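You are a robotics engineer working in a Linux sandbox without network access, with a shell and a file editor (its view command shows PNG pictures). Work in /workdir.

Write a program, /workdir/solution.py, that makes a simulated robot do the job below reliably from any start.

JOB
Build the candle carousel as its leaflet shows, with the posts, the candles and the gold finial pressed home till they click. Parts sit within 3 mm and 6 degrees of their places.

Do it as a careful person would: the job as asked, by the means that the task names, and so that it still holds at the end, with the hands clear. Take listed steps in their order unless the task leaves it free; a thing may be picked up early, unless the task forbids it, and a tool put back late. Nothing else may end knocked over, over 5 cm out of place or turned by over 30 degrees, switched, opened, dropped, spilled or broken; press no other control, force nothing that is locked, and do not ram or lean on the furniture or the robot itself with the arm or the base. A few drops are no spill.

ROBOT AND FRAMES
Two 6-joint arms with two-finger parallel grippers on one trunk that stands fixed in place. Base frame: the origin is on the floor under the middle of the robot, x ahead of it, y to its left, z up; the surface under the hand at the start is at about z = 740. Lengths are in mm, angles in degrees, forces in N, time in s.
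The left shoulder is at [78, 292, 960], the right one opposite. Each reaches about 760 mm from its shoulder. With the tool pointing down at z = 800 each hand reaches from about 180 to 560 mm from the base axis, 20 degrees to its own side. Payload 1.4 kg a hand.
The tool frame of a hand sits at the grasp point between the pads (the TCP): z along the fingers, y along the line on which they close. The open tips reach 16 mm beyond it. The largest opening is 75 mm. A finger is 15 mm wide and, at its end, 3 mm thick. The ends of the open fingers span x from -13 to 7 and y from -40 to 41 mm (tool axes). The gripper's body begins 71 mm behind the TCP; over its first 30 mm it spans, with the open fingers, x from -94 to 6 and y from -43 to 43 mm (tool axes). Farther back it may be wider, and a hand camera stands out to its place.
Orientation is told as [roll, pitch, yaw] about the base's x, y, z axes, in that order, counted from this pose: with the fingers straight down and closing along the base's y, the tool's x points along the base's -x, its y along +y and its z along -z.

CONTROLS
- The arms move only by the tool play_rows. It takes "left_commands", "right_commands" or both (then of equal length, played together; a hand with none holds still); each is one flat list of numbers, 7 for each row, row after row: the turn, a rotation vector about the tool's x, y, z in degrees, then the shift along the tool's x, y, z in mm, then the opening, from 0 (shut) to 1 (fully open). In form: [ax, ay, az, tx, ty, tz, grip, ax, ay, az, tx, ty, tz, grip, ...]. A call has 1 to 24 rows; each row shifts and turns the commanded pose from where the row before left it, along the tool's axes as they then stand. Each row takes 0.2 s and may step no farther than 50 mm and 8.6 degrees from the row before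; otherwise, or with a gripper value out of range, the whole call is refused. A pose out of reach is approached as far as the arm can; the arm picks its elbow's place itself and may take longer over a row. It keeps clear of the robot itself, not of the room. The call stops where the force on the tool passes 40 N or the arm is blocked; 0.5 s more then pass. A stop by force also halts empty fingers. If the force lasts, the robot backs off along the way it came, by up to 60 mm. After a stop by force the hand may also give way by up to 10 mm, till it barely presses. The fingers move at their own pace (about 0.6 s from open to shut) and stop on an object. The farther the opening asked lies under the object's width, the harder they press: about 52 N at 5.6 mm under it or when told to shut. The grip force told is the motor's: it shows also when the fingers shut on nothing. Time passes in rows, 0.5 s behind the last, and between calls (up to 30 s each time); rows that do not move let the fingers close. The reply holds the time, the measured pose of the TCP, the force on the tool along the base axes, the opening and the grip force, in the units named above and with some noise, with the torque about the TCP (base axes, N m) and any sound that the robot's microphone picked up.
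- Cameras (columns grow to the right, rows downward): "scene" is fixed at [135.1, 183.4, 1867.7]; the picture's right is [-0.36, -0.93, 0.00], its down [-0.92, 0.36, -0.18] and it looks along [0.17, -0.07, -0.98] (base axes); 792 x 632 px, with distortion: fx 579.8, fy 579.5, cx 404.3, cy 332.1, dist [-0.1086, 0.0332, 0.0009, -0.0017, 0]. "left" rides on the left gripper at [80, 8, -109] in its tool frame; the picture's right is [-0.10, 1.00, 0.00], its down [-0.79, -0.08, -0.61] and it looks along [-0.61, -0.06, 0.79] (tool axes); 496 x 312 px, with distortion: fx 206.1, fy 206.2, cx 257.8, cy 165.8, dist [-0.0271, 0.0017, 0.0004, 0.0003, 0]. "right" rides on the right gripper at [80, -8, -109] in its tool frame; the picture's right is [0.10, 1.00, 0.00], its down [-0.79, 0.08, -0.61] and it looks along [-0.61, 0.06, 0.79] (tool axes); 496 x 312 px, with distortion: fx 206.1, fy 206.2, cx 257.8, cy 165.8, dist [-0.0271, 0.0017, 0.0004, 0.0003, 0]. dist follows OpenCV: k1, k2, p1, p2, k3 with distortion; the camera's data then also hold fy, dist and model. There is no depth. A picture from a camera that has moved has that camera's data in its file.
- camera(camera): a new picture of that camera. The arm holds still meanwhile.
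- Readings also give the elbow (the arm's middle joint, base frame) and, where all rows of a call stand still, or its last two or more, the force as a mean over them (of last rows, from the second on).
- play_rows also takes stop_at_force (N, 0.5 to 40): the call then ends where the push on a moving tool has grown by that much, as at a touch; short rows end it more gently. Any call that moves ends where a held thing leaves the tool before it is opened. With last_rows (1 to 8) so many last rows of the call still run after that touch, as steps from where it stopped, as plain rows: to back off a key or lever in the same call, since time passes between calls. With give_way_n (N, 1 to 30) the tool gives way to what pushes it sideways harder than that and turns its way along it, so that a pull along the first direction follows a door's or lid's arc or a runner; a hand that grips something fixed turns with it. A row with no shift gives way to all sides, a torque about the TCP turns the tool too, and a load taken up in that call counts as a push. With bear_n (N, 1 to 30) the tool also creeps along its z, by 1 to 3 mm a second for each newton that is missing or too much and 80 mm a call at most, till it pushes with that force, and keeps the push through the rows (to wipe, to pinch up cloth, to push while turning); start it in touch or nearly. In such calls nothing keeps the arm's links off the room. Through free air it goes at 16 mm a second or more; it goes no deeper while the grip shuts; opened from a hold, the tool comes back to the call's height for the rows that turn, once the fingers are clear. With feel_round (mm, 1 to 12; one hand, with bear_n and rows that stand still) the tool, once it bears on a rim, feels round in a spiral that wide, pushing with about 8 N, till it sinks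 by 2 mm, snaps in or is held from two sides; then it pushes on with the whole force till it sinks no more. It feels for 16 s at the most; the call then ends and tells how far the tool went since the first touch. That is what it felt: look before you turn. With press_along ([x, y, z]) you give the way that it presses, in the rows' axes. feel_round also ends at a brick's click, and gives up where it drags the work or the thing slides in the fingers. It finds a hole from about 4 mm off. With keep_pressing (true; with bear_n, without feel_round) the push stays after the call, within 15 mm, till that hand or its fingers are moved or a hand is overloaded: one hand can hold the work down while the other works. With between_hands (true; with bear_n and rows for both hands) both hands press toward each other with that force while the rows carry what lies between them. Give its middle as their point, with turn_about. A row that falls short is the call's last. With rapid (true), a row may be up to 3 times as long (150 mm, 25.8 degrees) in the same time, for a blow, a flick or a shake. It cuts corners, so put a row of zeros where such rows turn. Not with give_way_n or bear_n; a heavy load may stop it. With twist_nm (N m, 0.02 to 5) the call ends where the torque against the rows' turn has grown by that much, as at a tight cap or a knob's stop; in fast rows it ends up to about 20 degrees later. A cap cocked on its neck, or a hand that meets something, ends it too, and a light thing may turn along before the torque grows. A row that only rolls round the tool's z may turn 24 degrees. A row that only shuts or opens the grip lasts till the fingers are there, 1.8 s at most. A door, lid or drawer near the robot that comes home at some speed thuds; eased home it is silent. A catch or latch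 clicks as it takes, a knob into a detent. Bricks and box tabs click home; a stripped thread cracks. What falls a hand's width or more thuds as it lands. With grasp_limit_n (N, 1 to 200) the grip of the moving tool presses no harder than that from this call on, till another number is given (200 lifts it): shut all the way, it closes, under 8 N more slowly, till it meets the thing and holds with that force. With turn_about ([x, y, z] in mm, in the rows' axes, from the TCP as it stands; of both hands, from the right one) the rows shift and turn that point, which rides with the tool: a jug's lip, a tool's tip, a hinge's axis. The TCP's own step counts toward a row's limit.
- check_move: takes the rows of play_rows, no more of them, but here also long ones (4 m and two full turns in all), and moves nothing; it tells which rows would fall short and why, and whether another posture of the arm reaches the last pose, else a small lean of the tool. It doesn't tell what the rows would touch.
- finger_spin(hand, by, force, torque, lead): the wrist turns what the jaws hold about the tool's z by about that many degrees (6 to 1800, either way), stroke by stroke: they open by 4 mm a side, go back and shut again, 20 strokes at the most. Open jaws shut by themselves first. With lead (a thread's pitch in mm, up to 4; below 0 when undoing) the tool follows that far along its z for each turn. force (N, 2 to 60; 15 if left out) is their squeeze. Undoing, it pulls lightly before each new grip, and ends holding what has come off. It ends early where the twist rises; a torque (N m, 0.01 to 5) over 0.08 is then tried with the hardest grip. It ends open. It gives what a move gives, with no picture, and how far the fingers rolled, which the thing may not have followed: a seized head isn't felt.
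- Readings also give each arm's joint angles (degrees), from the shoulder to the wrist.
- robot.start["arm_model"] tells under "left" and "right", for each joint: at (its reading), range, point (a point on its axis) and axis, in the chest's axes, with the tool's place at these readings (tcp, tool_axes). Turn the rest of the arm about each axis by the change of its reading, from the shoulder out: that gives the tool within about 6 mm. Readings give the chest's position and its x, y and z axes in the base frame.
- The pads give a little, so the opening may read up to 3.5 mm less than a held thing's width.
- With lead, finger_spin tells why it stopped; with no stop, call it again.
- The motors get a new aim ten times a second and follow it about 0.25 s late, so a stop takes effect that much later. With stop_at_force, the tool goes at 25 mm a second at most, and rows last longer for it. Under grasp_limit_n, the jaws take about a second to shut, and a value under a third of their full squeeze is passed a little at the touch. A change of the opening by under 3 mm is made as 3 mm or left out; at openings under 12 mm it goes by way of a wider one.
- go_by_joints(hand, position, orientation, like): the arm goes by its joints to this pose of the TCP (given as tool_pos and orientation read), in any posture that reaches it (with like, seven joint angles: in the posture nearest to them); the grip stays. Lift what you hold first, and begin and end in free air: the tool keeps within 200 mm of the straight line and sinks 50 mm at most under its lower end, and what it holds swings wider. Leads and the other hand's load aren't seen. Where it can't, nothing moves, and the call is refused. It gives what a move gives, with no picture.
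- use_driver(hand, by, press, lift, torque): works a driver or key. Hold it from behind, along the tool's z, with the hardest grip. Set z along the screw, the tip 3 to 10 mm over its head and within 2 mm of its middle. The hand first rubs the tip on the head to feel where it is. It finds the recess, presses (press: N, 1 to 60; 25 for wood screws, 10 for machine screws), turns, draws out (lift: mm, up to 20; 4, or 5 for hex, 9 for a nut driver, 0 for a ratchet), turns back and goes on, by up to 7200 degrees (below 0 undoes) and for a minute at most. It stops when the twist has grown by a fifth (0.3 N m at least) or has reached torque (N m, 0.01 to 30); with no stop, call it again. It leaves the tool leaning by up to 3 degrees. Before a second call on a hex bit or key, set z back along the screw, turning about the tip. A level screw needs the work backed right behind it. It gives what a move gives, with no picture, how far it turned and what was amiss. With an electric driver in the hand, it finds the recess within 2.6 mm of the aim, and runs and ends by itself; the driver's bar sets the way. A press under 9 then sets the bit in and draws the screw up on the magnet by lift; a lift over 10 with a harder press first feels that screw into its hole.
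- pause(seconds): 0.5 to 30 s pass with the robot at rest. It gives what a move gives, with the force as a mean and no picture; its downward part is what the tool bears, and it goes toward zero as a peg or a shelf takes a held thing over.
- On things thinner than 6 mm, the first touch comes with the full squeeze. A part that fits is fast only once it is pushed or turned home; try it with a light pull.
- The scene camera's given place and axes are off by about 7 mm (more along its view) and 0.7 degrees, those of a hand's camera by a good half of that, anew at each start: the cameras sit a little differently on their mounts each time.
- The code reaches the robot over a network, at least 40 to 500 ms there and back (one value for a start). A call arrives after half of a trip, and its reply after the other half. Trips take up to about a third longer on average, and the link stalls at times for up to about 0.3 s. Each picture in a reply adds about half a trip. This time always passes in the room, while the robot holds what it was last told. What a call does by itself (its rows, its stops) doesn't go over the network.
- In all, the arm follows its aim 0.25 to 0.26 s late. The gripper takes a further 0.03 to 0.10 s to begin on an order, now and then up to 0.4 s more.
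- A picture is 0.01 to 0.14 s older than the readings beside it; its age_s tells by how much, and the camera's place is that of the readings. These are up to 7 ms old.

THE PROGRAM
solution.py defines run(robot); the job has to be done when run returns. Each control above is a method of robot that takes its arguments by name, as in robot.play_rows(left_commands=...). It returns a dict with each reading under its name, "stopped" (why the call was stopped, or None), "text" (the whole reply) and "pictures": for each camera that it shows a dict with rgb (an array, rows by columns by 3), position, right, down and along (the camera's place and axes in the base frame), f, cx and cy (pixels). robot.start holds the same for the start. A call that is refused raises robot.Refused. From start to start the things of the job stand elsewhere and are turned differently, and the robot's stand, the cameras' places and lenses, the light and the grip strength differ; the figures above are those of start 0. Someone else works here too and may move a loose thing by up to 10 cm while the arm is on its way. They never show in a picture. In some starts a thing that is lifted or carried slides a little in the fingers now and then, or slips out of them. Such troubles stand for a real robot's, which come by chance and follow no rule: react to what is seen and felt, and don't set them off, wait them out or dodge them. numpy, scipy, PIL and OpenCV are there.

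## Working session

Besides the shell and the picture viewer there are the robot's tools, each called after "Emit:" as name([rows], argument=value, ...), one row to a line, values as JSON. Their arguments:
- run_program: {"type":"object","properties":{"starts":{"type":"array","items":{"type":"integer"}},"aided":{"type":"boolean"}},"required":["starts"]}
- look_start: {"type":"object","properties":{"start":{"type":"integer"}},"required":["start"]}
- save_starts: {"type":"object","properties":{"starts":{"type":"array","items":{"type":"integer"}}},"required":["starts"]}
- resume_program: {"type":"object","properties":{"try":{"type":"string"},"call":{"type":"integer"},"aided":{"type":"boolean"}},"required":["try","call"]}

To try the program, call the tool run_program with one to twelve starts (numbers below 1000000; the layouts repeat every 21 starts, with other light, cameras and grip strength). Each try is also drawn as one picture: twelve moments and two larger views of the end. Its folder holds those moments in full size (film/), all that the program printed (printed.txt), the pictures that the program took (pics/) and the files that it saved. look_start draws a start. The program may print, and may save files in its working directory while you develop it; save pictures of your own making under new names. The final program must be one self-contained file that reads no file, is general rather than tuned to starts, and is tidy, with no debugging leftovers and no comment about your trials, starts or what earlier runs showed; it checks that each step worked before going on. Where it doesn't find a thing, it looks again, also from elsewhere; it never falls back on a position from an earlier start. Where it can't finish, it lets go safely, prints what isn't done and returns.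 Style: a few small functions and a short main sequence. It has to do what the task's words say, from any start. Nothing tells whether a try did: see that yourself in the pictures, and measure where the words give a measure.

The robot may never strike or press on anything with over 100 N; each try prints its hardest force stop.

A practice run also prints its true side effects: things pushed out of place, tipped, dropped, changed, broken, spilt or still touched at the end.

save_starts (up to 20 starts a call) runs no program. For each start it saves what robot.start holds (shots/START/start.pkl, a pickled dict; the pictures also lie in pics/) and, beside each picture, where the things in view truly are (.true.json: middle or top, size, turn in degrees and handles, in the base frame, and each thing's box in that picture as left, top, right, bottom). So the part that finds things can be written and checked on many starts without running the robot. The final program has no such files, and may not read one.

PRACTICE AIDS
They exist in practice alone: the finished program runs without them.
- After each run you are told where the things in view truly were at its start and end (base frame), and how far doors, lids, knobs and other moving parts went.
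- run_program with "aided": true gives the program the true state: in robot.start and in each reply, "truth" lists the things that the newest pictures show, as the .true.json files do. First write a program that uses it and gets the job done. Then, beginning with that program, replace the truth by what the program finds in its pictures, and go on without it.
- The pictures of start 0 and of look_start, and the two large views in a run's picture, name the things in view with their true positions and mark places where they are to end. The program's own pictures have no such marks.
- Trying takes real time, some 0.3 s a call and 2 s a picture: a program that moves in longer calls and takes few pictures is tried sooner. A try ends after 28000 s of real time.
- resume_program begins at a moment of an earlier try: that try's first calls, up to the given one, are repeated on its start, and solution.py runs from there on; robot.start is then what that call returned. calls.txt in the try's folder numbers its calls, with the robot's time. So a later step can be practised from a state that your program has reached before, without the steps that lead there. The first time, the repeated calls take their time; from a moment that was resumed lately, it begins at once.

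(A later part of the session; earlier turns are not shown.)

```bash
cd /workdir && cat src/e_fit.py src/f_kin.py src/g_world.py src/h_arm.py
```

```text
def slide_to_match(picture, outline, T, spread):
    """T, changed within its spread so that the whole outline matches the picture best; and how well it does."""
    arm = outline.points.mean(0) @ T[:3, :3].T
    here = picture.project((T[:3, 3] + arm)[None])[0]
    moves = np.array([picture.project((T[:3, 3] + arm + v[:3] + np.cross(v[3:], arm))[None])[0] - here
                      for v in np.eye(6) * 1e-3]).T * 1e3
    in_picture = moves @ spread @ moves.T + np.eye(2) * 0.5
    reach = np.minimum(3.5 * np.sqrt(np.diag(in_picture)), 70).astype(int)
    stride = 1 if reach.prod() < 400 else 2
    shifts = np.mgrid[-reach[0]:reach[0] + 1:stride, -reach[1]:reach[1] + 1:stride].reshape(2, -1).T
    cost = (shifts @ np.linalg.inv(in_picture) * shifts).sum(1)
    shifts, cost = shifts[cost < 14], cost[cost < 14]
    match = outline.contrast(picture, outline.pixels[:, None] + shifts, 2.0)[0].mean(0)
    best = shifts[np.argmax(match - 0.008 * cost)]
    return nudged(T, spread @ moves.T @ np.linalg.solve(in_picture, best) * (reach.max() > 3)), match.max()


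def fit_outline(picture, shape, expected, spread, others=(), up=None):
    """Fits a shape that is expected at a pose in the camera, with this covariance, to the picture's edges.

    Gives None if too little is in view; else the pose, the edges' information matrix and gradient at that
    pose, and the share of the expected edges that was found."""
    outline = Outline(picture, shape, expected, others, up, 4.0)
    if len(outline.points) < 8:
        return None
    T = slide_to_match(picture, outline, expected, spread)[0]
    prior = np.linalg.inv(spread + np.diag([1e-3] * 3 + [1e-7] * 3))
    rates = outline.rates(picture, expected)
    doubt = np.sqrt(np.percentile((rates @ spread * rates).sum(1), 80))
    for reach, widths in ((9, (4, 3, 2.2)), (5, (2.2, 1.6, 1.2)), (3, (1.2, 0.9, 0.7)), (2, (0.6, 0.5, 0.45))):
        if widths[0] > max(2 * doubt, 1.3):
            continue
        outline = Outline(picture, shape, T, others, up)
        if len(outline.points) < 12:
            return None
        offsets, quality = outline.candidates(picture, reach)
        rates = np.c_[outline.rates(picture, T), ~outline.shaded]
        off, step = np.r_[gap(expected, T), 0], np.zeros(7)
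        stiffness = np.diag([0.0] * 6 + [1 / EDGE_BIAS ** 2])
        stiffness[:6, :6] = prior
        for width in np.repeat(widths, 2):
            belief = quality * np.exp(-0.5 * ((offsets - (rates @ step)[:, None]) / width) ** 2)
            belief /= belief.sum(1, keepdims=True) + 0.25
            weight = 1 / (max(width, EDGE_NOISE) ** 2 * (1 + belief.sum() / EDGE_COUNT))
            information = weight * (rates.T * belief.sum(1)) @ rates
            pull = weight * rates.T @ (belief * offsets).sum(1)
            step = np.linalg.solve(information + stiffness, pull - stiffness @ off)
        T = nudged(T, step[:6])
    pull -= information[:, :6] @ step[:6]
    share = information[:6, 6] / (information[6, 6] + stiffness[6, 6])
    telling = 1 - 0.8 * outline.contrast(picture, outline.pixels[:, None], 2.0)[1][:, 0]
    found = (belief.sum(1) > 0.4) @ telling / telling.sum()
    return T, information[:6, :6] - np.outer(share, information[6, :6]), pull[:6] - share * pull[6], found


EDGE_NOISE, EDGE_BIAS, EDGE_COUNT = 0.45, 0.2, 60


# ---------------------------------------------------------------- the arms' geometry

SIDES = ("left", "right")
SHOULDERS = {"left": np.array([60.0, 300, 960]), "right": np.array([60.0, -300, 960])}
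WRIST_TO_TCP = np.array([44, 0, 166.3])
DOWNWARD = np.diag([-1.0, 1, -1])
JOINT_RANGE = np.array([[-148, -88, -66, -178, -88, -118], [148, 118, 85, -2, 88, 118]]) * DEG
WRIST_FOLD = 40 * DEG
BACKLASH = np.array([0.16, 0.02, 0, 0, 0.06, 0.03]) * DEG
FRICTION = np.array([0.22, 0.8, 0.45, 0.38, 0.38, 0.45]) * DEG
STIFFNESS = np.array([80, 80, 80, 12, 10, 10]) * 1000.0


def forward(q):
    """The tool's pose from the shoulder at these joint angles."""
    plane, pitch = rz(q[0]), ry(q[1] + q[2] + q[3])
    wrist = plane @ ([20, 0, 0] + ry(q[1])[:, 2] * 264 + ry(q[1] + q[2]) @ [245, 0, 60] - pitch[:, 2] * 74)
    R = plane @ pitch @ rx(q[4]) @ rz(q[5]) @ DOWNWARD
    return pose(wrist + R @ WRIST_TO_TCP, R)


def inverse(T):
    """Joint angles for a pose from the shoulder; the elbow is straight where that lies too far."""
    wrist = T[:3, 3] - T[:3, :3] @ WRIST_TO_TCP
    bearing = np.arctan2(wrist[1], wrist[0])
    M = rz(-bearing) @ T[:3, :3] @ DOWNWARD
    pitch = np.arctan2(M[0, 2], M[2, 2])
    x, z = np.hypot(*wrist[:2]) - 20 + 74 * np.sin(pitch), wrist[2] + 74 * np.cos(pitch)
    span, forearm = np.hypot(x, z), np.hypot(245, 60)
    upper = np.arctan2(x, z) - np.arccos(np.clip((264 ** 2 + span ** 2 - forearm ** 2) / (528 * span), -1, 1))
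    elbow = np.arctan2(60, 245) - np.arctan2(z - 264 * np.cos(upper), x - 264 * np.sin(upper)) - upper
    return np.array([bearing, upper, elbow, pitch - upper - elbow, -np.arcsin(np.clip(M[1, 2], -1, 1)),
                     np.arctan2(M[1, 0], M[1, 1])])


def margin(q):
    """How many degrees the joints stay off their stops, and the wrist from folding too far."""
    return min((q - JOINT_RANGE[0]).min(), (JOINT_RANGE[1] - q).min(), WRIST_FOLD + q[2] - q[3]) / DEG


def deflection(q, force, point):
    """How far the joints' aim must lead for the tool to exert a force at a point of its frame."""
    places = [carry(forward(q + step), point) for step in np.eye(6) * 1e-4]
    return (places - carry(forward(q), point)) @ force * 1e4 / STIFFNESS


def leverage(q):
    """How far ahead of each joint the weight beyond it hangs, in metres."""
    elbow = 0.264 * np.sin(q[1])
    forearm = 0.245 * np.cos(q[1] + q[2]) + 0.06 * np.sin(q[1] + q[2])
    hand = -0.18 * np.sin(q[1] + q[2] + q[3]) * np.cos(q[4])
    return np.array([0, 3.4 * elbow + 2.2 * forearm + 1.4 * hand, 2.2 * forearm + 1.4 * hand, 1.4 * hand, 0, 0])


def facing(yaw, tilt):
    """The tool's axes with the fingers leaning forward from straight down by tilt, toward yaw."""
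    return rz(yaw) @ ry(-tilt) @ DOWNWARD


def stride(p, q):
    """About how far the hand goes between two sets of joint angles, in mm."""
    return np.linalg.norm((q - p) * [450, 450, 400, 280, 250, 250], axis=-1)


def tool_reading(reply, side):
    roll, pitch, yaw = np.array(reply[side + "_orientation"]) * DEG
    return pose(reply[side + "_tool_pos"] - SHOULDERS[side], rz(yaw) @ ry(pitch) @ rx(roll) @ DOWNWARD)


# ---------------------------------------------------------------- what is known of the world

def doubts(shift, tilt=0.0, spin=0.0):
    """Standard deviations of a nudge: shift in mm (one or three), tilt and spin in degrees."""
    return np.r_[np.ones(3) * shift, np.array([tilt, tilt, spin]) * DEG]


def kind(name):
    return name.split()[0]


class World:
    """A Kalman filter over the poses of parts and cameras and the errors of the arms.

    Every frame has a parent, an anchor pose in it and a nudge to that pose, which is part of the state."""

    def __init__(self, start):
        self.state, self.covariance = np.zeros(0), np.zeros((0, 0))
        self.rows, self.parent, self.anchor = {}, {}, {}
        self.joints, self.hands, self.stated_mount = {}, {}, {}
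        self.tints = {camera: [] for camera in start["pictures"]}
        for camera, data in start["pictures"].items():
            Picture(data, self.tints[camera])
        self.put("scene camera", None, stated_pose(start["pictures"]["scene"]), doubts(8, 0.7, 0.7))
        for side in SIDES:
            model = start["arm_model"][side]
            tool = pose(model["tcp"] + 960 * UP, turn(turn_of(np.array(model["tool_axes"]).T @ DOWNWARD)) @ DOWNWARD)
            self.stated_mount[side] = inv(tool) @ stated_pose(start["pictures"][side])
            self.put(side + " shoulder", None, pose(SHOULDERS[side] - 8 * UP, ry(-0.8 * DEG)), doubts([18, 12, 6], 0.5))
            self.reset(side + " offsets", np.array([1, 1, 1, 4, 3.5, 3.5]) * DEG)
            self.reset(side + " sag", np.array([0, 0.5, 0.5, 0.8, 0, 0]) * DEG)
            self.reset(side + " play", PLAY)
            self.put(side, side + " shoulder", np.eye(4), doubts(1.5, 0.2, 0.2))
            self.put(side + " camera", side, self.stated_mount[side], doubts(3.5, 0.4, 0.4))
            self.joints[side] = inverse(tool_reading(start, side))
            self.hands[side] = hand_shape(side, start[side + "_opening"])

    def reset(self, name, deviations):
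        if name not in self.rows:
            self.rows[name] = np.arange(6) + len(self.state)
            self.state, self.covariance = np.pad(self.state, (0, 6)), np.pad(self.covariance, (0, 6))
        rows = self.rows[name]
        self.state[rows] = self.covariance[rows] = self.covariance[:, rows] = 0
        self.covariance[rows, rows] = deviations ** 2

    def loosen(self, name, deviations, pivot=np.zeros(3), axes=np.eye(3)):
        """Doubts a pose more, along some axes; the thing is taken to turn about the pivot, given from its origin."""
        spread = np.kron(np.eye(2), axes) * deviations
        spread[:3, 3:] = np.cross(pivot, spread[3:, 3:].T).T
        self.covariance[np.ix_(self.rows[name], self.rows[name])] += spread @ spread.T

    def put(self, name, parent, local, deviations):
        self.parent[name], self.anchor[name] = parent, local
        self.reset(name, deviations)

    def arm_moved(self, side, joints):
        """Takes new joint angles; the farther the arm went, the less is known of the play in its joints."""
        kept = np.exp(-np.abs(joints - self.joints[side]).max() / (6 * DEG))
        rows = self.rows[side + " play"]
        self.state[rows] *= kept
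        self.covariance[rows] *= kept
        self.covariance[:, rows] *= kept
        self.loosen(side + " play", PLAY * np.sqrt(1 - kept ** 2))
        self.joints[side] = joints

    def bend(self, side, q, state):
        part = [state[self.rows[side + name]] for name in (" offsets", " play", " sag")]
        return part[0] + part[1] + part[2] * leverage(q)

    def pose(self, name, state=None):
        if name is None:
            return np.eye(4)
        state = self.state if state is None else state
        local = nudged(self.anchor[name], state[self.rows[name]])
        if name in SIDES:
            local = forward(self.joints[name] + self.bend(name, self.joints[name], state)) @ local
        return self.pose(self.parent[name], state) @ local

    def relative(self, frame, name, state=None):
        return inv(self.pose(frame, state)) @ self.pose(name, state)

    def solve(self, side, T):
        """Joint readings at which the tool truly has pose T."""
        flange = inv(self.pose(side + " shoulder")) @ T @ inv(nudged(self.anchor[side], self.state[self.rows[side]]))
        q = inverse(flange)
        return q - self.bend(side, q, self.state)

    def tool_at(self, side, q):
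        """The tool's true pose at these joint readings."""
        return self.pose(side + " shoulder") @ forward(q + self.bend(side, q, self.state)) \
            @ nudged(self.anchor[side], self.state[self.rows[side]])

    def chain(self, name):
        if name is None:
            return []
        errors = [name + part for part in (" offsets", " play", " sag")] if name in SIDES else []
        return [name] + errors + self.chain(self.parent[name])

    def sensitivity(self, frame, name, state, about):
        """The nudge from the pose `about` to the pose of name in frame, and its derivative by the state."""
        now = gap(about, self.relative(frame, name, state))
        slope = np.zeros((6, len(state)))
        for block in set(self.chain(frame)) ^ set(self.chain(name)):
            for row in self.rows[block]:
                if self.covariance[row, row] > 0:
                    moved = state.copy()
                    moved[row] += 1e-4
                    slope[:, row] = (gap(about, self.relative(frame, name, moved)) - now) * 1e4
        return now, slope

    def spread(self, frame, name):
        slope = self.sensitivity(frame, name, self.state, self.relative(frame, name))[1]
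        return slope @ self.covariance @ slope.T

    def learn(self, frame, name, measured, information, pull):
        """Takes in a measurement of the pose of name in frame."""
        state = self.state
        for _ in range(3):
            off, slope = self.sensitivity(frame, name, state, measured)
            shared = self.covariance @ slope.T
            gain = shared @ np.linalg.inv(np.eye(6) + information @ slope @ shared)
            before, state = state, self.state + gain @ (pull - information @ (off + slope @ (self.state - state)))
            if np.abs(slope[3:] @ (state - before)).max() < 0.3 * DEG:
                break
        self.state = state
        self.covariance -= gain @ information @ shared.T
        self.covariance = (self.covariance + self.covariance.T) / 2

    def things(self):
        return [name for name in self.parent if kind(name) in SHAPES]

    def shape(self, name):
        return self.hands[name] if name in SIDES else SHAPES[kind(name)]

    def children(self, parent):
        return [name for name in self.things() if self.parent[name] == parent]

    def occupied(self, parent, place):
        return any(np.linalg.norm(self.anchor[name][:3, 3] - place) < 8 for name in self.children(parent))

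    def forget(self, name):
        for child in self.children(name):
            self.forget(child)
        del self.parent[name]

    def bodies(self, camera, *but):
        """The shapes of the hands and of all things but some, with their poses in a camera."""
        eye = inv(self.pose(camera))
        return [(self.shape(name), eye @ self.pose(name)) for name in self.things() + list(SIDES) if name not in but]

    def riders(self, name):
        return [other for other in self.things() if name in self.chain(other)[1:]]

    def fit(self, picture, camera, name):
        """Fits a thing's outline to a picture, near where it is believed to be."""
        return fit_outline(picture, self.shape(name), self.relative(camera, name), self.spread(camera, name),
                           self.bodies(camera, name), self.pose(camera)[2, :3])

    def allow_slip(self, name, times=1.0):
        """Doubts a thing's pose by as much as it may have slid since it was last seen."""
        parent = self.parent[name]
        if parent in SIDES:
            up, across = unit(self.pose(parent)[2, :3] * [1, 0, 1]), np.array([0, 1, 0])
            self.loosen(name, np.r_[1.2 * times ** 1.5, 0.3, 4 * times, np.array([1, 6 * times, 1]) * DEG],
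                        -self.anchor[name][:3, 3], np.c_[np.cross(across, up), across, up])
        elif parent is None:
            self.loosen(name, times * doubts([3, 3, 0], 0, 3))
        elif name in ("turntable", "fan"):
            self.loosen(name, times * doubts(0.15, 0.8, 3))

    def observe(self, picture, camera, name):
        """Learns from a thing in a picture. Gives the share of its outline that was found, None if out of view."""
        firm, spread = self.covariance.copy(), self.spread(camera, name)
        self.allow_slip(name)
        fit = self.fit(picture, camera, name)
        if fit and fit[3] >= FOUND:
            off = gap(fit[0], self.relative(camera, name))
            if evidence(off, self.spread(camera, name), *fit[1:3]) < evidence(off, spread, *fit[1:3]) + 2.5:
                self.covariance = firm
            self.learn(camera, name, *fit[:3])
        else:
            self.covariance = firm
        return fit and fit[3]


def evidence(off, spread, information, pull):
    """How well a measurement agrees with a belief that lies off from it by so much, as a logarithm."""
    blend, slope = np.eye(6) + spread @ information, pull - information @ off
    return (pull + slope) @ off / 2 + (slope @ np.linalg.solve(blend, spread @ slope) - np.linalg.slogdet(blend)[1]) / 2


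FOUND = 0.45
PLAY = np.array([0.08, 0.06, 0.07, 0.08, 0.06, 0.1]) * DEG


# ---------------------------------------------------------------- moving an arm

def eased(length, step):
    """The shares of a way for rows of about this step, slowing down at the end."""
    count = int(length / step) + 1
    return np.r_[1:count, count - np.array([0.4, 0.1, 0] if length > 10 * count else [0])] / count


class Arm:
    """Moves one arm to true poses, making up for the friction, backlash and softness of its joints."""

    def __init__(self, robot, world, side):
        self.robot, self.world, self.side = robot, world, side
        self.motors = inverse(tool_reading(robot.start, side))
        self.slack, self.way = np.zeros(6), np.zeros(6)
        self.lag = np.c_[FRICTION, np.zeros((6, 2))]
        self.doubt = np.array([np.diag([0.2 * f, 0.1 * DEG, 0.25 * DEG]) ** 2 for f in FRICTION])
        self.opening = self.width = 75.0
        self.reply, self.aim, self.clicked = robot.start, None, False
        self.take_stand()

    def pose(self):
        return self.world.pose(self.side)

    def take_stand(self):
        """Makes the pose that the arm is in its aim."""
        reading = tool_reading(self.reply, self.side)
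        self.note(self.robot.go_by_joints(hand=self.side, position=list(self.reply[self.side + "_tool_pos"]),
                                          orientation=list(self.reply[self.side + "_orientation"])))
        self.aim, self.way = reading, np.zeros(6)

    def track(self, motors):
        self.slack = np.clip(self.slack - (motors - self.motors), -BACKLASH, BACKLASH)
        self.motors = motors

    def read(self, tool):
        self.track(inverse(tool))
        self.world.arm_moved(self.side, self.motors + self.slack)

    def listen(self, reply):
        self.clicked |= any(sound in line for line in reply["text"].splitlines() if line.startswith("heard")
                            for sound in ("snap", "click"))
        return reply

    def note(self, reply):
        self.reply, self.width = self.listen(reply), reply[self.side + "_opening"]
        self.read(tool_reading(reply, self.side))
        self.world.hands[self.side] = hand_shape(self.side, round(self.width * 4) / 4)

    def play(self, aims):
        """Sends the tool's aim through these poses, a row for each."""
        rows = []
        for aim in aims:
            start, change = self.aim, gap(self.aim, aim)
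            count = int(max(np.linalg.norm(change[:3]) / 49, np.linalg.norm(change[3:]) / (8.4 * DEG))) + 1
            for share in np.arange(1, count + 1) / count:
                step, self.aim = inv(self.aim) @ nudged(start, change * share), nudged(start, change * share)
                rows += [*(turn_of(step[:3, :3]) / DEG), *step[:3, 3], self.opening / 75]
        for first in range(0, len(rows), 7 * 24):
            commands = [float(v) for v in rows[first:first + 7 * 24]]
            self.note(self.robot.play_rows(**{self.side + "_commands": commands}))
            astray = self.reply["stopped"] or "out of reach" in self.reply["text"]
            if astray:
                break
        reply = self.reply
        if astray:
            self.take_stand()
        return reply

    def grip(self, opening):
        self.opening = opening
        return self.play([self.aim])

    def lag_rates(self, q):
        """What the joints' lag behind their aim depends on: way of motion, a constant, and the weight they bear."""
        return np.c_[self.way, np.ones(6), leverage(q)]

    def follow(self, path, forces=None, point=np.zeros(3), rest=1):
        """Moves the joints through a path of angles, exerting these forces at a point of the tool's frame."""
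        links, slack, aims = self.motors + self.slack, self.slack, []
        self.way = np.zeros(6)
        for number, q in enumerate(path):
            moving = np.abs(q - links) > 0.1 * DEG
            self.way, links = np.where(moving, np.sign(q - links), self.way), np.where(moving, q, links)
            aim = q + np.where(self.way, self.way * BACKLASH, -slack) + (self.lag * self.lag_rates(q)).sum(1)
            if forces is not None:
                aim += deflection(q, forces[number], point)
            aims.append(forward(np.clip(aim, JOINT_RANGE[0] + DEG, JOINT_RANGE[1] - DEG)))
            self.track(links - np.where(self.way, -self.way * BACKLASH, slack))
        return self.play(aims + aims[-1:] * rest)

    def creep(self, joint, angle):
        """Turns one joint slowly by a small angle, while friction holds the others."""
        aim, start = inverse(self.aim) - 0.4 * self.way * self.lag[:, 0], self.motors + self.slack
        self.way = np.eye(6)[joint] * np.sign(angle)
        ends = start + self.way * BACKLASH + (self.lag * self.lag_rates(start)).sum(1)
        first, aims = min(1, 0.11 * DEG / abs(angle)), []
        for share in (0, 0.5, 0.8, 1, 1):
            aim[joint] = ends[joint] + angle * (first + share * (1 - first))
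            aims.append(forward(aim))
        return self.play(aims)

    def relax(self):
        """Stops pushing on whatever the hand touches."""
        self.follow([self.motors + self.slack])

    def learn_lag(self):
        """Learns from how far the joints stayed behind their aim after a free move."""
        rates = self.lag_rates(self.motors)
        surprise = inverse(self.aim) - self.motors - (self.lag * rates).sum(1)
        for joint in np.flatnonzero((self.way != 0) & (np.abs(surprise) < 1.2 * DEG)):
            self.doubt[joint] += np.eye(3) * (0.015 * DEG) ** 2
            shared = self.doubt[joint] @ rates[joint]
            gain = shared / (rates[joint] @ shared + (0.2 * DEG) ** 2)
            self.lag[joint] += gain * surprise[joint]
            self.doubt[joint] -= np.outer(gain, shared)

    def line(self, goal, step):
        """Joint angles on the straight way to a pose."""
        here, end = self.pose(), self.world.solve(self.side, goal)
        return [self.world.solve(self.side, nudged(here, gap(here, goal) * share))
                for share in eased(stride(self.motors, end), step)]

    def move(self, goal, step):
        """A straight move through free air."""
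        reply = self.follow(self.line(goal, step))
        self.learn_lag()
        return reply

    def glide(self, stops, step):
        """A move through free air by way of some sets of joint angles."""
        reply = self.follow([p + share * (q - p) for p, q in zip([self.motors, *stops], stops)
                             for share in eased(stride(p, q), step)])
        self.learn_lag()
        return reply

    def picture(self):
        """A picture from the hand's camera, taken at rest."""
        for _ in range(3):
            data = self.listen(self.robot.camera(camera=self.side))["pictures"][self.side]
            picture = Picture(data, self.world.tints[self.side])
            before = forward(self.motors)
            self.read(pose(-SHOULDERS[self.side]) @ picture.stated @ inv(self.world.stated_mount[self.side]))
            if np.linalg.norm(gap(before, forward(self.motors)) * doubts(1, 200 / DEG, 200 / DEG)) < 1.2:
                break
        return picture
```

```bash
cd /workdir && cat src/i_room.py src/j_plan.py src/k_find.py
```

```text
# ---------------------------------------------------------------- keeping clear

PLATFORM = np.mgrid[90:151:15, -425:426:10, 853:894:20].reshape(3, -1).T
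LEAFLET_FOOT, LEAFLET_LEAN = 615.0, 0.5


def links(q, T, side):
    """The arm's links and the camera as capsules (end, end, radius), for joint angles q and tool pose T."""
    wrist = carry(T, -WRIST_TO_TCP)
    pitch, forearm = rz(q[0]) @ ry(q[1] + q[2] + q[3]), rz(q[0]) @ ry(q[1] + q[2])
    knuckle = wrist + 74 * pitch[:, 2]
    camera = carry(T, [87, 8 if side == "left" else -8, -119])
    return [(wrist, wrist + 55 * pitch[:, 0], 44), (wrist, knuckle, 44), (knuckle, knuckle - forearm @ [245, 0, 30], 48),
            (camera, camera, 25), (camera, carry(T, [-20, 0, -135]), 8)]


def distance_to(capsule, points):
    a, b, radius = capsule
    share = np.clip((points - a) @ (b - a) / ((b - a) @ (b - a) + 1e-9), 0, 1)
    return np.linalg.norm(points - a - share[:, None] * (b - a), axis=1) - radius


class Room:
    """The things round an arm, as points on their surfaces."""

    def __init__(self, world, side, reach=0.0, floor=TABLE, changed=None):
        """reach: the leaflet stands beyond this x. changed: other poses for some things."""
        self.world, self.side, self.floor = world, side, floor
        self.wall = max(LEAFLET_FOOT, reach)
        poses = {name: world.pose(name) for name in world.things() if side not in world.chain(name)} | (changed or {})
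        self.points = np.vstack([carry(T, world.shape(name).skin) for name, T in poses.items()]
                                + [PLATFORM + world.pose(side + " shoulder")[:3, 3] - SHOULDERS[side]])
        self.tree = cKDTree(self.points)

    def free(self, points):
        """How far points are from the table and from the leaning leaflet."""
        return np.minimum(points[:, 2] - self.floor,
                          (self.wall + LEAFLET_LEAN * (points[:, 2] - TABLE) - points[:, 0]) / np.hypot(1, LEAFLET_LEAN))

    def reserve(self, T):
        """Joint angles for tool pose T, and how many degrees they stay off their stops."""
        q = self.world.solve(self.side, T)
        return q, min(margin(q), margin(q + self.world.bend(self.side, q, self.world.state)))

    def clearance(self, T, hand, load=(), tips=0.0):
        """The least gap, up to 30 mm, between the room and the arm with its load; negative if T is out of reach.

        The fingertips count as farther from the table by tips."""
        q, reserve = self.reserve(T)
        if reserve < 3:
            return reserve - 100
        corners, capsules = carry(T, hand.extent), links(q, T, self.side)
        gaps = [30, self.free(corners + np.outer(hand.extent[:, 2] > -20, tips * UP)).min()]
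        if len(load):
            gaps += [self.free(carry(T, load)).min(), self.tree.query(carry(T, load), distance_upper_bound=30)[0].min()]
        for a, b, radius in capsules:
            near = self.points[self.tree.query_ball_point((a + b) / 2, np.linalg.norm(b - a) / 2 + radius + 30)]
            gaps += [self.free(np.array([a, b])).min() - radius, distance_to((a, b, radius), near).min(initial=30)]
        near = carry(inv(T), self.points[self.tree.query_ball_point(carry(T, hand.middle), hand.radius + 30)])
        near = near[(abs(near - hand.middle) < hand.extent.max(0) - hand.middle + 30).all(1)]
        return min(gaps + [(near @ planes[:, :3].T + planes[:, 3]).max(1).min(initial=30) for planes, _ in hand.hulls])

    def within_reach(self, T):
        """Tool pose T, or one near it with the wrist bent no farther than it can."""
        q = self.reserve(T)[0]
        limit = min(JOINT_RANGE[1, 3], WRIST_FOLD + q[2]) - max(0, self.world.bend(self.side, q, self.world.state)[3])
        q[3] = min(q[3], limit - 6 * DEG)
        return self.world.tool_at(self.side, q)

    def exits(self, T):
        """Joint angles at tool pose T, and at places behind and above it."""
        places = [T] + [self.within_reach(lifted(T @ pose([0, 0, -back]), up))
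                        for back, up in product((0, 40, 90), (0, 35, 75, 130, 200)) if back or up]
        bearing = self.reserve(T)[0][0]
        return [self.reserve(X)[0] for X in places] + [inverse(pose(rz(bearing) @ [out, 0, up], facing(bearing, 25 * DEG)))
                                                       for out, up in product((300, 380, 460), (20, 90))]

    def route(self, a, b, hand, load=()):
        """Joint angles that lead from pose a to pose b round whatever stands between, or None.

        Near a and b the way may be as narrow as it is there."""
        ends = [(T[:3, 3], self.clearance(T, hand, load)) for T in (a, b)]
        stops = np.array(self.exits(a) + self.exits(b)[::-1])

        def passable(q, berth):
            T = self.world.tool_at(self.side, q)
            return self.clearance(T, hand, load) >= min(
                berth, *(narrow - 3 + 0.15 * max(0, np.linalg.norm(T[:3, 3] - place) - 60) for place, narrow in ends))

        def joined(i, j, berth):
            shares = np.linspace(0, 1, int(stride(stops[i], stops[j]) / 12) + 3)[1:-1]
            return all(passable(stops[i] + share * (stops[j] - stops[i]), berth)
                       for share in sorted(shares, key=lambda share: share * 7.3 % 1))

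        for berth in (28, 15, 5) if ends[1][1] > -50 else ():
            if joined(0, -1, berth):
                return stops[-1:]
            usable = [True] + [passable(q, berth) for q in stops[1:-1]] + [True]
            lengths, checked = (stride(stops[:, None], stops) + 30) * np.outer(usable, usable), set()
            while (after := dijkstra(lengths, indices=len(stops) - 1, return_predecessors=True)[1])[0] >= 0:
                way = [0]
                while after[way[-1]] >= 0:
                    way.append(after[way[-1]])
                for i, j in zip(way, way[1:]):
                    if (i, j) not in checked and not joined(i, j, berth):
                        lengths[i, j] = lengths[j, i] = 0
                        break
                    checked.add((i, j))
                else:
                    return stops[way[1:]]
        return None


# ---------------------------------------------------------------- choosing grips

# Where a part is gripped: height on its axis, how near the fingertips, its width there; how far it slides into
# its seat; whether it clicks; and the leans of the hand against its axis, best first.
Part = namedtuple("Part", "height tips width travel clicks leans")
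PARTS = {
    "base": Part(44, 4, 5, 0, False, (30, 20, 40, 10, 50)),
    "turntable": Part(122, 2, 11.8, 31.5, False, (20, 30, 10, 40, 50, 60, 75)),
    "toadstool": Part(31.5, 8, 31, 9.6, False, (46, 42, 50, 30, 15, 0, 60, 75)),
    "tree": Part(36, 8, 26, 9.6, False, (46, 42, 50, 30, 15, 0, 60, 75)),
    "post": Part(95, 2, 18, 13, True, (25, 15, 35, 5, 45, 60, 75)),
    "candle": Part(48, 4, 13.9, 10.7, True, (25, 33, 15, 42, 5, 52, -10, 60, 75)),
    "bridge": Part(10, 10, 28, 54, False, (25, 35, 15, 0, 42, -15)),
    "fan": Part(20.5, 10, 28.8, 33.2, False, (35, 44, 25, 50, 15, 0)),
    "finial": Part(17.5, 9, 21.6, 9.2, True, (56, 62, 70, 84, 100, 115, 45, 35, 25, 15, -84, -68, -52)),
}
Grip = namedtuple("Grip", "score side lean pick")
GAPE, LIFT = 20, 35


def hold(name, lean):
    """The tool's pose on a part."""
    part, R = PARTS[kind(name)], facing(0, lean * DEG)
    return pose(part.height * UP - R @ [0.35 * part.tips - 4, 0, part.tips], R)


def tool_poses(name, P, H, skews=(0,)):
    """The tool's poses on a part at pose P, with the hold H turned round the part's axis.

    A lying part can also be taken askew; the fingers then turn it."""
    middle = pose(carry(P, PARTS[kind(name)].height * UP))
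    if kind(name) == "bridge":
        spins, skews = np.array([0, np.pi]), (0,)
    elif P[2, 2] < 0.7:
        spins = np.arctan2(P[2, 1], P[2, 0]) + np.arctan2(H[0, 1], H[1, 1]) + np.array([0, np.pi])
    else:
        spins, skews = np.arange(-170, 171, 10) * DEG - np.arctan2(P[1, 0], P[0, 0]) + np.arctan2(H[0, 1], H[1, 1]), (0,)
    return [middle @ pose([0, 0, 0], rz(skew * DEG)) @ inv(middle) @ P @ pose([0, 0, 0], rz(spin)) @ H
            for spin in spins for skew in skews]


def off_table(T):
    """Tool pose T, raised where the fingertips would touch the table."""
    return lifted(T, max(0, TABLE + 2 - carry(T, box((-4, 5.5), (-15, 15), (15,)))[:, 2].min()))


def comfort(room, T, rise):
    """How well the joints suit tool pose T and a rise from it; below zero if they do not."""
    q, reserve = room.reserve(T)
    if reserve > 4:
        reserve = min(reserve, room.reserve(lifted(T, rise + 12))[1])
    return 20 + min(reserve, 20) - 4 * (q[4] ** 2 + 0.5 * q[5] ** 2) if reserve > 4 else -1


def elbow_room(room, T, hand, rise):
    """A score up to 34 for the space round the hand at T and above it; below zero if there is none."""
    narrow = room.clearance(T, hand, tips=20)
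    if narrow > 2:
        narrow = min(narrow, room.clearance(lifted(T, rise), hand, tips=20))
    return 3 * min(narrow, 8) + 0.5 * min(narrow, 20) if narrow > 2 else -100


def best_pose(room, name, P, poses, rise):
    """The best of some tool poses on a part at pose P, with its score; (-1, None) if none will do."""
    hand, best = hand_shape(room.side, PARTS[kind(name)].width + GAPE), (-1, None)
    options = [(comfort(room, T, rise) - 50 * (T[:3, 1] @ P[:3, 2]) ** 2, T) for T in poses]
    for score, T in sorted(options, key=lambda option: -option[0]):
        if score > 0 and score + 34 > best[0]:
            best = max(best, (score + elbow_room(room, T, hand, rise), T), key=lambda option: option[0])
    return best


def holds(world, name, P, rise, among=None, changed=None):
    """The ways to hold a part at pose P, as ((side, lean), (score, tool pose))."""
    for side in SIDES:
        room = Room(world, side, P[0, 3] + 35, changed=(changed or {}) | {name: P})
        for lean in PARTS[kind(name)].leans:
            if among is None or (side, lean) in among:
                poses = [off_table(T) for T in tool_poses(name, P, hold(name, lean), range(-30, 31, 10))]
                score, T = best_pose(room, name, P, poses, rise)
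                if score > 0:
                    yield (side, lean), (score, T)


def placing(world, name, P, rise):
    """The best tool pose that puts a held part at pose P, with its score."""
    side = world.parent[name]
    room = Room(world, side, P[0, 3] + 35)
    return best_pose(room, name, P, tool_poses(name, P, world.relative(name, side)), rise)


def best_grip(name, picks, places, tried):
    """The best grip that serves both to pick a part up and to place it, or None. Grips that were tried count less."""
    leans = PARTS[kind(name)].leans
    grips = [Grip(min(a, b) + 0.3 * (a + b) - 1.5 * leans.index(lean) - 8 * tried[name, side, lean], side, lean, pick)
             for (side, lean), (a, pick) in picks.items() if (side, lean) in places for b in places[side, lean][:1]]
    return max(grips, key=lambda grip: grip.score, default=None)


def rise_from(name):
    return PARTS[kind(name)].travel + 10


def lift_for(name):
    return max(LIFT, rise_from(name))


def seatings(world, name, goal):
    """The ways to hold a part in its seat; a figure only so that the camera sees the peg under it."""
    among = set(product(SIDES, PARTS[kind(name)].leans[:3])) if kind(name) in FIGURES else None
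    return dict(holds(world, name, goal, rise_from(name), among))


def choose_grip(world, name, goal, tried):
    places = seatings(world, name, goal)
    return best_grip(name, dict(holds(world, name, world.pose(name), lift_for(name), places)), places, tried)


def free_poses(world, name):
    """Poses in which a part can rest on the table with room round it, the handiest first."""
    others = cKDTree(np.vstack([carry(world.pose(other), world.shape(other).skin)[:, :2]
                                for other in world.things() if name not in world.chain(other)]))
    spots, chosen, patch = np.mgrid[300:561:20, -300:461:20].reshape(2, -1).T, [], PATCHES[kind(name)]
    for spot in sorted(spots[others.query(spots)[0] > min(SHAPES[kind(name)].radius, 60) + 40],
                       key=lambda spot: np.hypot(2 * (spot[0] - 400), spot[1] - world.pose("base")[1, 3])):
        if all(np.linalg.norm(spot - other) > 70 for other in chosen) and len(chosen) < 8:
            chosen.append(spot)
            for tilt in sorted({0, *patch.tilts}):
                for yaw in range(0, 360 if tilt else patch.period or 1, 45):
                    yield resting(name, tilt, yaw * DEG, spot)


def choose_relay(world, name, goal, tried):
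    """A grip and a pose on the table that lead to a better grip for the goal, or None."""
    picks, places = dict(holds(world, name, world.pose(name), LIFT)), seatings(world, name, goal)
    best = 0, None
    for P in free_poses(world, name) if picks and places else ():
        there = dict(holds(world, name, P, LIFT, picks | places))
        first, second = best_grip(name, picks, there, tried), best_grip(name, there, places, tried)
        if first and second and min(first.score, second.score) > best[0]:
            best = min(first.score, second.score), (first, P)
        if best[0] > GOOD_GRIP + 10:
            break
    return best[1]


def buildable(world, P):
    """Whether the hands can bring the parts to their seats on a base at pose P."""
    changed = {"base": P}
    for names, parent, seats in STEPS:
        for name, seat in zip(names, sorted(seats, key=lambda seat: -carry(changed[parent], seat)[0])):
            goal = changed[parent] @ pose(seat)
            if parent == "base" and all(score < 52 for _, (score, _) in holds(world, name, goal, rise_from(name), None, changed)):
                return False
            changed[name] = goal
    return True


def choose_base_pose(world):
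    """The nearest pose of the base at which the carousel can be built, or None."""
    P = world.pose("base")
    others = cKDTree(np.vstack([carry(world.pose(name), world.shape(name).skin)[:, :2]
                                for name in world.things() if "base" not in world.chain(name)]))
    moves = [np.array([x, y, 0, 0, 0, angle * DEG]) for x in range(0, -141, -20) for y in range(-80, 81, 20)
             for angle in (0, -22, 22, -45, 45)]
    for move in sorted(moves, key=lambda move: np.hypot(np.linalg.norm(move[:2]) / 45, move[5] / (28 * DEG)))[1:]:
        if others.query(P[:2, 3] + np.outer([0.5, 1], move[:2]))[0].min() > 120 \
                and buildable(world, nudged(P, move)) and buildable(world, nudged(P, 0.7 * move)):
            return nudged(P, move)
    return None


GOOD_GRIP = 85
FIGURES = ("toadstool", "tree")
STEPS = [
    (["turntable"], "base", [(0, 0, 25.5)]),
    (["toadstool 1", "toadstool 2", "tree"], "turntable", [(x, y, 8) for x, y in PEGS]),
    (["post 1", "post 2"], "base", [(x, y, 20) for x, y in SOCKETS]),
    (["candle 1", "candle 2", "candle 3", "candle 4"], "base", [(x, y, 20) for x, y in CUPS]),
    (["bridge"], "base", [(0, 0, 150)]),
    (["fan"], "turntable", [(0, 0, 145.4)]),
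    (["finial"], "turntable", [(0, 0, 169.4)]),
]


# ---------------------------------------------------------------- finding things

# How a thing shows from afar: its main paint, the height of that patch on its axis and its size; after how many
# degrees it looks the same when upright; and the tilts at which it can rest.
Patch = namedtuple("Patch", "paint height size period tilts")
PATCHES = {
    "base": Patch(WALNUT, 16, 55, 180, (0,)),
    "block": Patch(PINE, 20, 45, 180, (0,)),
    "fan": Patch(RED, 22, 10, 45, (0,)),
    "turntable": Patch(PINE, 8, 30, 0, (0, 106)),
    "bridge": Patch(GREEN, 10, 50, 180, (0,)),
    "post": Patch(PINE, 66, 35, 0, (90,)),
    "candle": Patch(RED, 32, 16, 0, (90,)),
    "toadstool": Patch(RED, 36, 10, 0, (0, 77)),
    "tree": Patch(GREEN, 30, 11, 0, (0, 95)),
    "finial": Patch(BRASS, 14, 8, 0, (84, 0)),
}
ALIKE = np.eye(5)
ALIKE[BRASS, [WALNUT, PINE]] = ALIKE[PINE, BRASS] = 0.7
FIELD = np.mgrid[150:701:4, -640:721:4].transpose(1, 2, 0)


def resting(name, tilt, yaw, place, floor=TABLE):
    """The pose of a thing that rests on a level surface, with its patch over place."""
    R = rz(yaw) @ ry(tilt * DEG)
    foot = np.r_[place[:2] - PATCHES[kind(name)].height * R[:2, 2], floor - (SHAPES[kind(name)].extent @ R[2]).min()]
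    return pose(foot, R)


def over_table(picture, eye):
    """A mask over the field of the places that lie within the table as a picture shows it."""
    seen = carry(eye, np.dstack([FIELD, np.full(FIELD.shape[:2], TABLE)]).reshape(-1, 3))
    pixels = picture.project(seen).reshape(FIELD.shape)
    grey = (look_up(picture.paints[PALE], pixels) > 0.5) & (abs(look_up(picture.rgb[..., 1], pixels) - 0.95) < 0.3)
    grey = cv2.erode(np.uint8(grey & picture.inside(pixels)), np.ones((5, 5)))
    if grey.any():
        cv2.fillConvexPoly(grey, cv2.convexHull(cv2.findNonZero(grey)), 1)
    return cv2.dilate(grey, np.ones((13, 13)))


def unexplained_patches(world, picture, camera, name):
    """Places where the picture shows a thing's paint but nothing else is known to be, the strongest first."""
    patch, eye = PATCHES[kind(name)], inv(world.pose(camera))
    level = (resting(name, patch.tilts[0], 0, np.zeros(2)) @ [0, 0, patch.height, 1])[2]
    spots = np.dstack([FIELD, np.full(FIELD.shape[:2], level)])
    seen = carry(eye, spots.reshape(-1, 3))
    pixels = picture.project(seen)
    paint = look_up(picture.paints[patch.paint], pixels.reshape(FIELD.shape)).ravel()
    paint *= picture.inside(pixels) & (seen[:, 2] > 0.4 * np.linalg.norm(seen, axis=1))
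    painted, hidden = np.flatnonzero(paint > 0.05), np.zeros(len(paint), np.uint8)
    far, known, _ = first_hit(world.bodies(camera, name, *world.riders(name)), unit(seen[painted]))
    hidden[painted] = (known == patch.paint) | (far < np.linalg.norm(seen[painted], axis=1) + 8)
    hidden = cv2.dilate(hidden.reshape(FIELD.shape[:2]), np.ones((3, 3)))
    paint = paint.reshape(hidden.shape) * (1 - hidden) * over_table(picture, eye)
    near, wide = (gaussian_filter(paint, size / 4, mode="constant") for size in (patch.size, 2 * patch.size))
    strength = near - wide
    peaks = (strength == maximum_filter(strength, 7)) & (strength > 0.035)
    return spots[peaks][np.argsort(-strength[peaks])[:6]]


def guesses(world, picture, camera, name):
    """Where a thing might be, as (parent, pose in it, deviations)."""
    patch, eye = PATCHES[kind(name)], world.pose(camera)[:3, 3]
    if kind(name) in ("post", "candle") and "block" in world.parent and camera != "scene camera":
        for slot in SLOTS:
            if not world.occupied("block", (*slot, 5)):
                yield "block", pose([*slot, 5]), doubts([0.7, 0.7, 0.4], 1)
    former = turn_of(world.pose(name)[:3, :3])[2] if world.riders(name) else 0
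    for spot in unexplained_patches(world, picture, camera, name):
        for tilt in patch.tilts:
            period = 360 if tilt else patch.period
            for yaw in former + (np.arange(0, max(period, 1), 15) - period / 2) * DEG:
                level = (resting(name, tilt, 0, spot) @ [0, 0, patch.height, 1])[2]
                place = eye + (spot - eye) * (level - eye[2]) / (spot[2] - eye[2])
                spread = 3 + patch.size / 7
                yield None, resting(name, tilt, yaw, place), doubts([spread, spread, 0.4], 2 * bool(tilt) + 0.1, 6 * bool(period))


def likeness(picture, shape, T, others):
    """How well a shape at pose T in the camera is filled with its paints, and how colourless it is round it."""
    corners = picture.project(carry(T, shape.skin))
    low, high = np.maximum(corners.min(0) - 6, 0).astype(int), np.minimum(corners.max(0) + 6, picture.size - 1).astype(int)
    stride = 1 + int((high - low).max()) // 90
    rows, columns = np.mgrid[low[1]:high[1] + 1:stride, low[0]:high[0] + 1:stride]
    rays = picture.rays(np.c_[columns.ravel(), rows.ravel()])
    far, paint, _ = (v.reshape(*rows.shape, -1)[..., 0] for v in first_hit([(shape, T)], rays))
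    other = first_hit(others, rays)[0].reshape(rows.shape)
    inside = (far < other) & (paint < BLACK)
    distance = cv2.distanceTransform(np.uint8((paint < 0) & np.isinf(other)), cv2.DIST_L2, 3) * stride
    ring = (distance > 1.9) & (cv2.distanceTransform(np.uint8(paint < 0), cv2.DIST_L2, 3) * stride < 5 + stride)
    paints = picture.paints[:BLACK, rows, columns]
    filled = (ALIKE[paint[inside]] * paints[:, inside].T).max(1, initial=0).sum() / (inside.sum() + 3)
    return filled, 1 - paints[:, ring].max(0, initial=0).sum() / (ring.sum() + 3)


def search(world, picture, camera, name):
    """Looks for a thing all over a picture, and takes it into the world if it is found."""
    shape, eye = SHAPES[kind(name)], inv(world.pose(camera))
    rough, best, doubted = [], (0, None, None), lru_cache(lambda parent: world.spread(camera, parent))
    riders = [(world.shape(rider), world.relative(name, rider)) for rider in world.riders(name)]
    fixed = world.bodies(camera, name, *world.riders(name))
    for parent, local, deviations in guesses(world, picture, camera, name):
        frame = eye @ world.pose(parent)
        axes, lever = np.kron(np.eye(2), frame[:3, :3]), np.eye(6)
        lever[:3, 3:] = np.cross(np.eye(3), frame[:3, :3] @ local[:3, 3]).T
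        spread = axes * deviations ** 2 @ axes.T + lever @ doubted(parent) @ lever.T
        others = fixed + [(rider, frame @ local @ T) for rider, T in riders]
        outline = Outline(picture, shape, frame @ local, others, eye[:3, 2], 4.0)
        if len(outline.points) >= 8:
            rough.append((slide_to_match(picture, outline, frame @ local, spread)[1], (parent, local, deviations),
                          frame @ local, spread, others))
    for _, guess, expected, spread, others in sorted(rough, key=lambda option: -option[0])[:6]:
        fit = fit_outline(picture, shape, expected, spread, others, eye[:3, 2])
        if fit:
            others = fixed + [(rider, fit[0] @ T) for rider, T in riders]
            best = max(best, (fit[3] * np.prod(likeness(picture, shape, fit[0], others)), guess, fit),
                       key=lambda option: option[0])
    score, guess, fit = best
    if score > SURE:
        parent, local, deviations = guess
        world.put(name, parent, local, deviations if parent else deviations * [20, 20, 1, 1, 1, 3])
        world.learn(camera, name, *fit[:3])
    return score


def find_spin(world, picture, camera, name, span):
    """Finds how a thing has turned about its own axis, by up to span degrees, from its pegs, figures or blades."""
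    marks = [name] + [rider for rider in world.children(name) if kind(rider) in FIGURES]
    fixed, T = world.bodies(camera, *marks), world.relative(camera, name)
    angles, scores = np.arange(-span, span + 1, 2.5) * DEG, []
    for angle in angles:
        bodies = [(world.shape(mark), T @ pose([0, 0, 0], rz(angle)) @ world.relative(name, mark)) for mark in marks]
        matches = []
        for body in bodies:
            outline = Outline(picture, *body, fixed + [other for other in bodies if other is not body], spacing=1.5)
            radius = np.hypot(*outline.points[:, :2].T)
            telling = (body is not bodies[0]) | (abs(radius - 33) < 5) | (name == "fan")
            matches += list(outline.contrast(picture, outline.pixels[:, None], 1.5)[0][telling, 0])
        scores.append(sum(matches) / (len(matches) + 10))
    best = np.argmax(scores - 0.03 * (angles / angles[-1]) ** 2)
    log('   spin of', name, '%.0f' % (angles[best] / DEG), '%.2f' % scores[best], 'next %.2f' % np.max(scores, where=abs(angles - angles[best]) > 9 * DEG, initial=-1))  #D
    if scores[best] > 0.15:
        world.anchor[name] = world.anchor[name] @ pose([0, 0, 0], rz(angles[best]))
        world.loosen(name, doubts(0, 0, 2), axes=world.anchor[name][:3, :3])
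    return scores[best] > 0.15


SURE = 0.36
```

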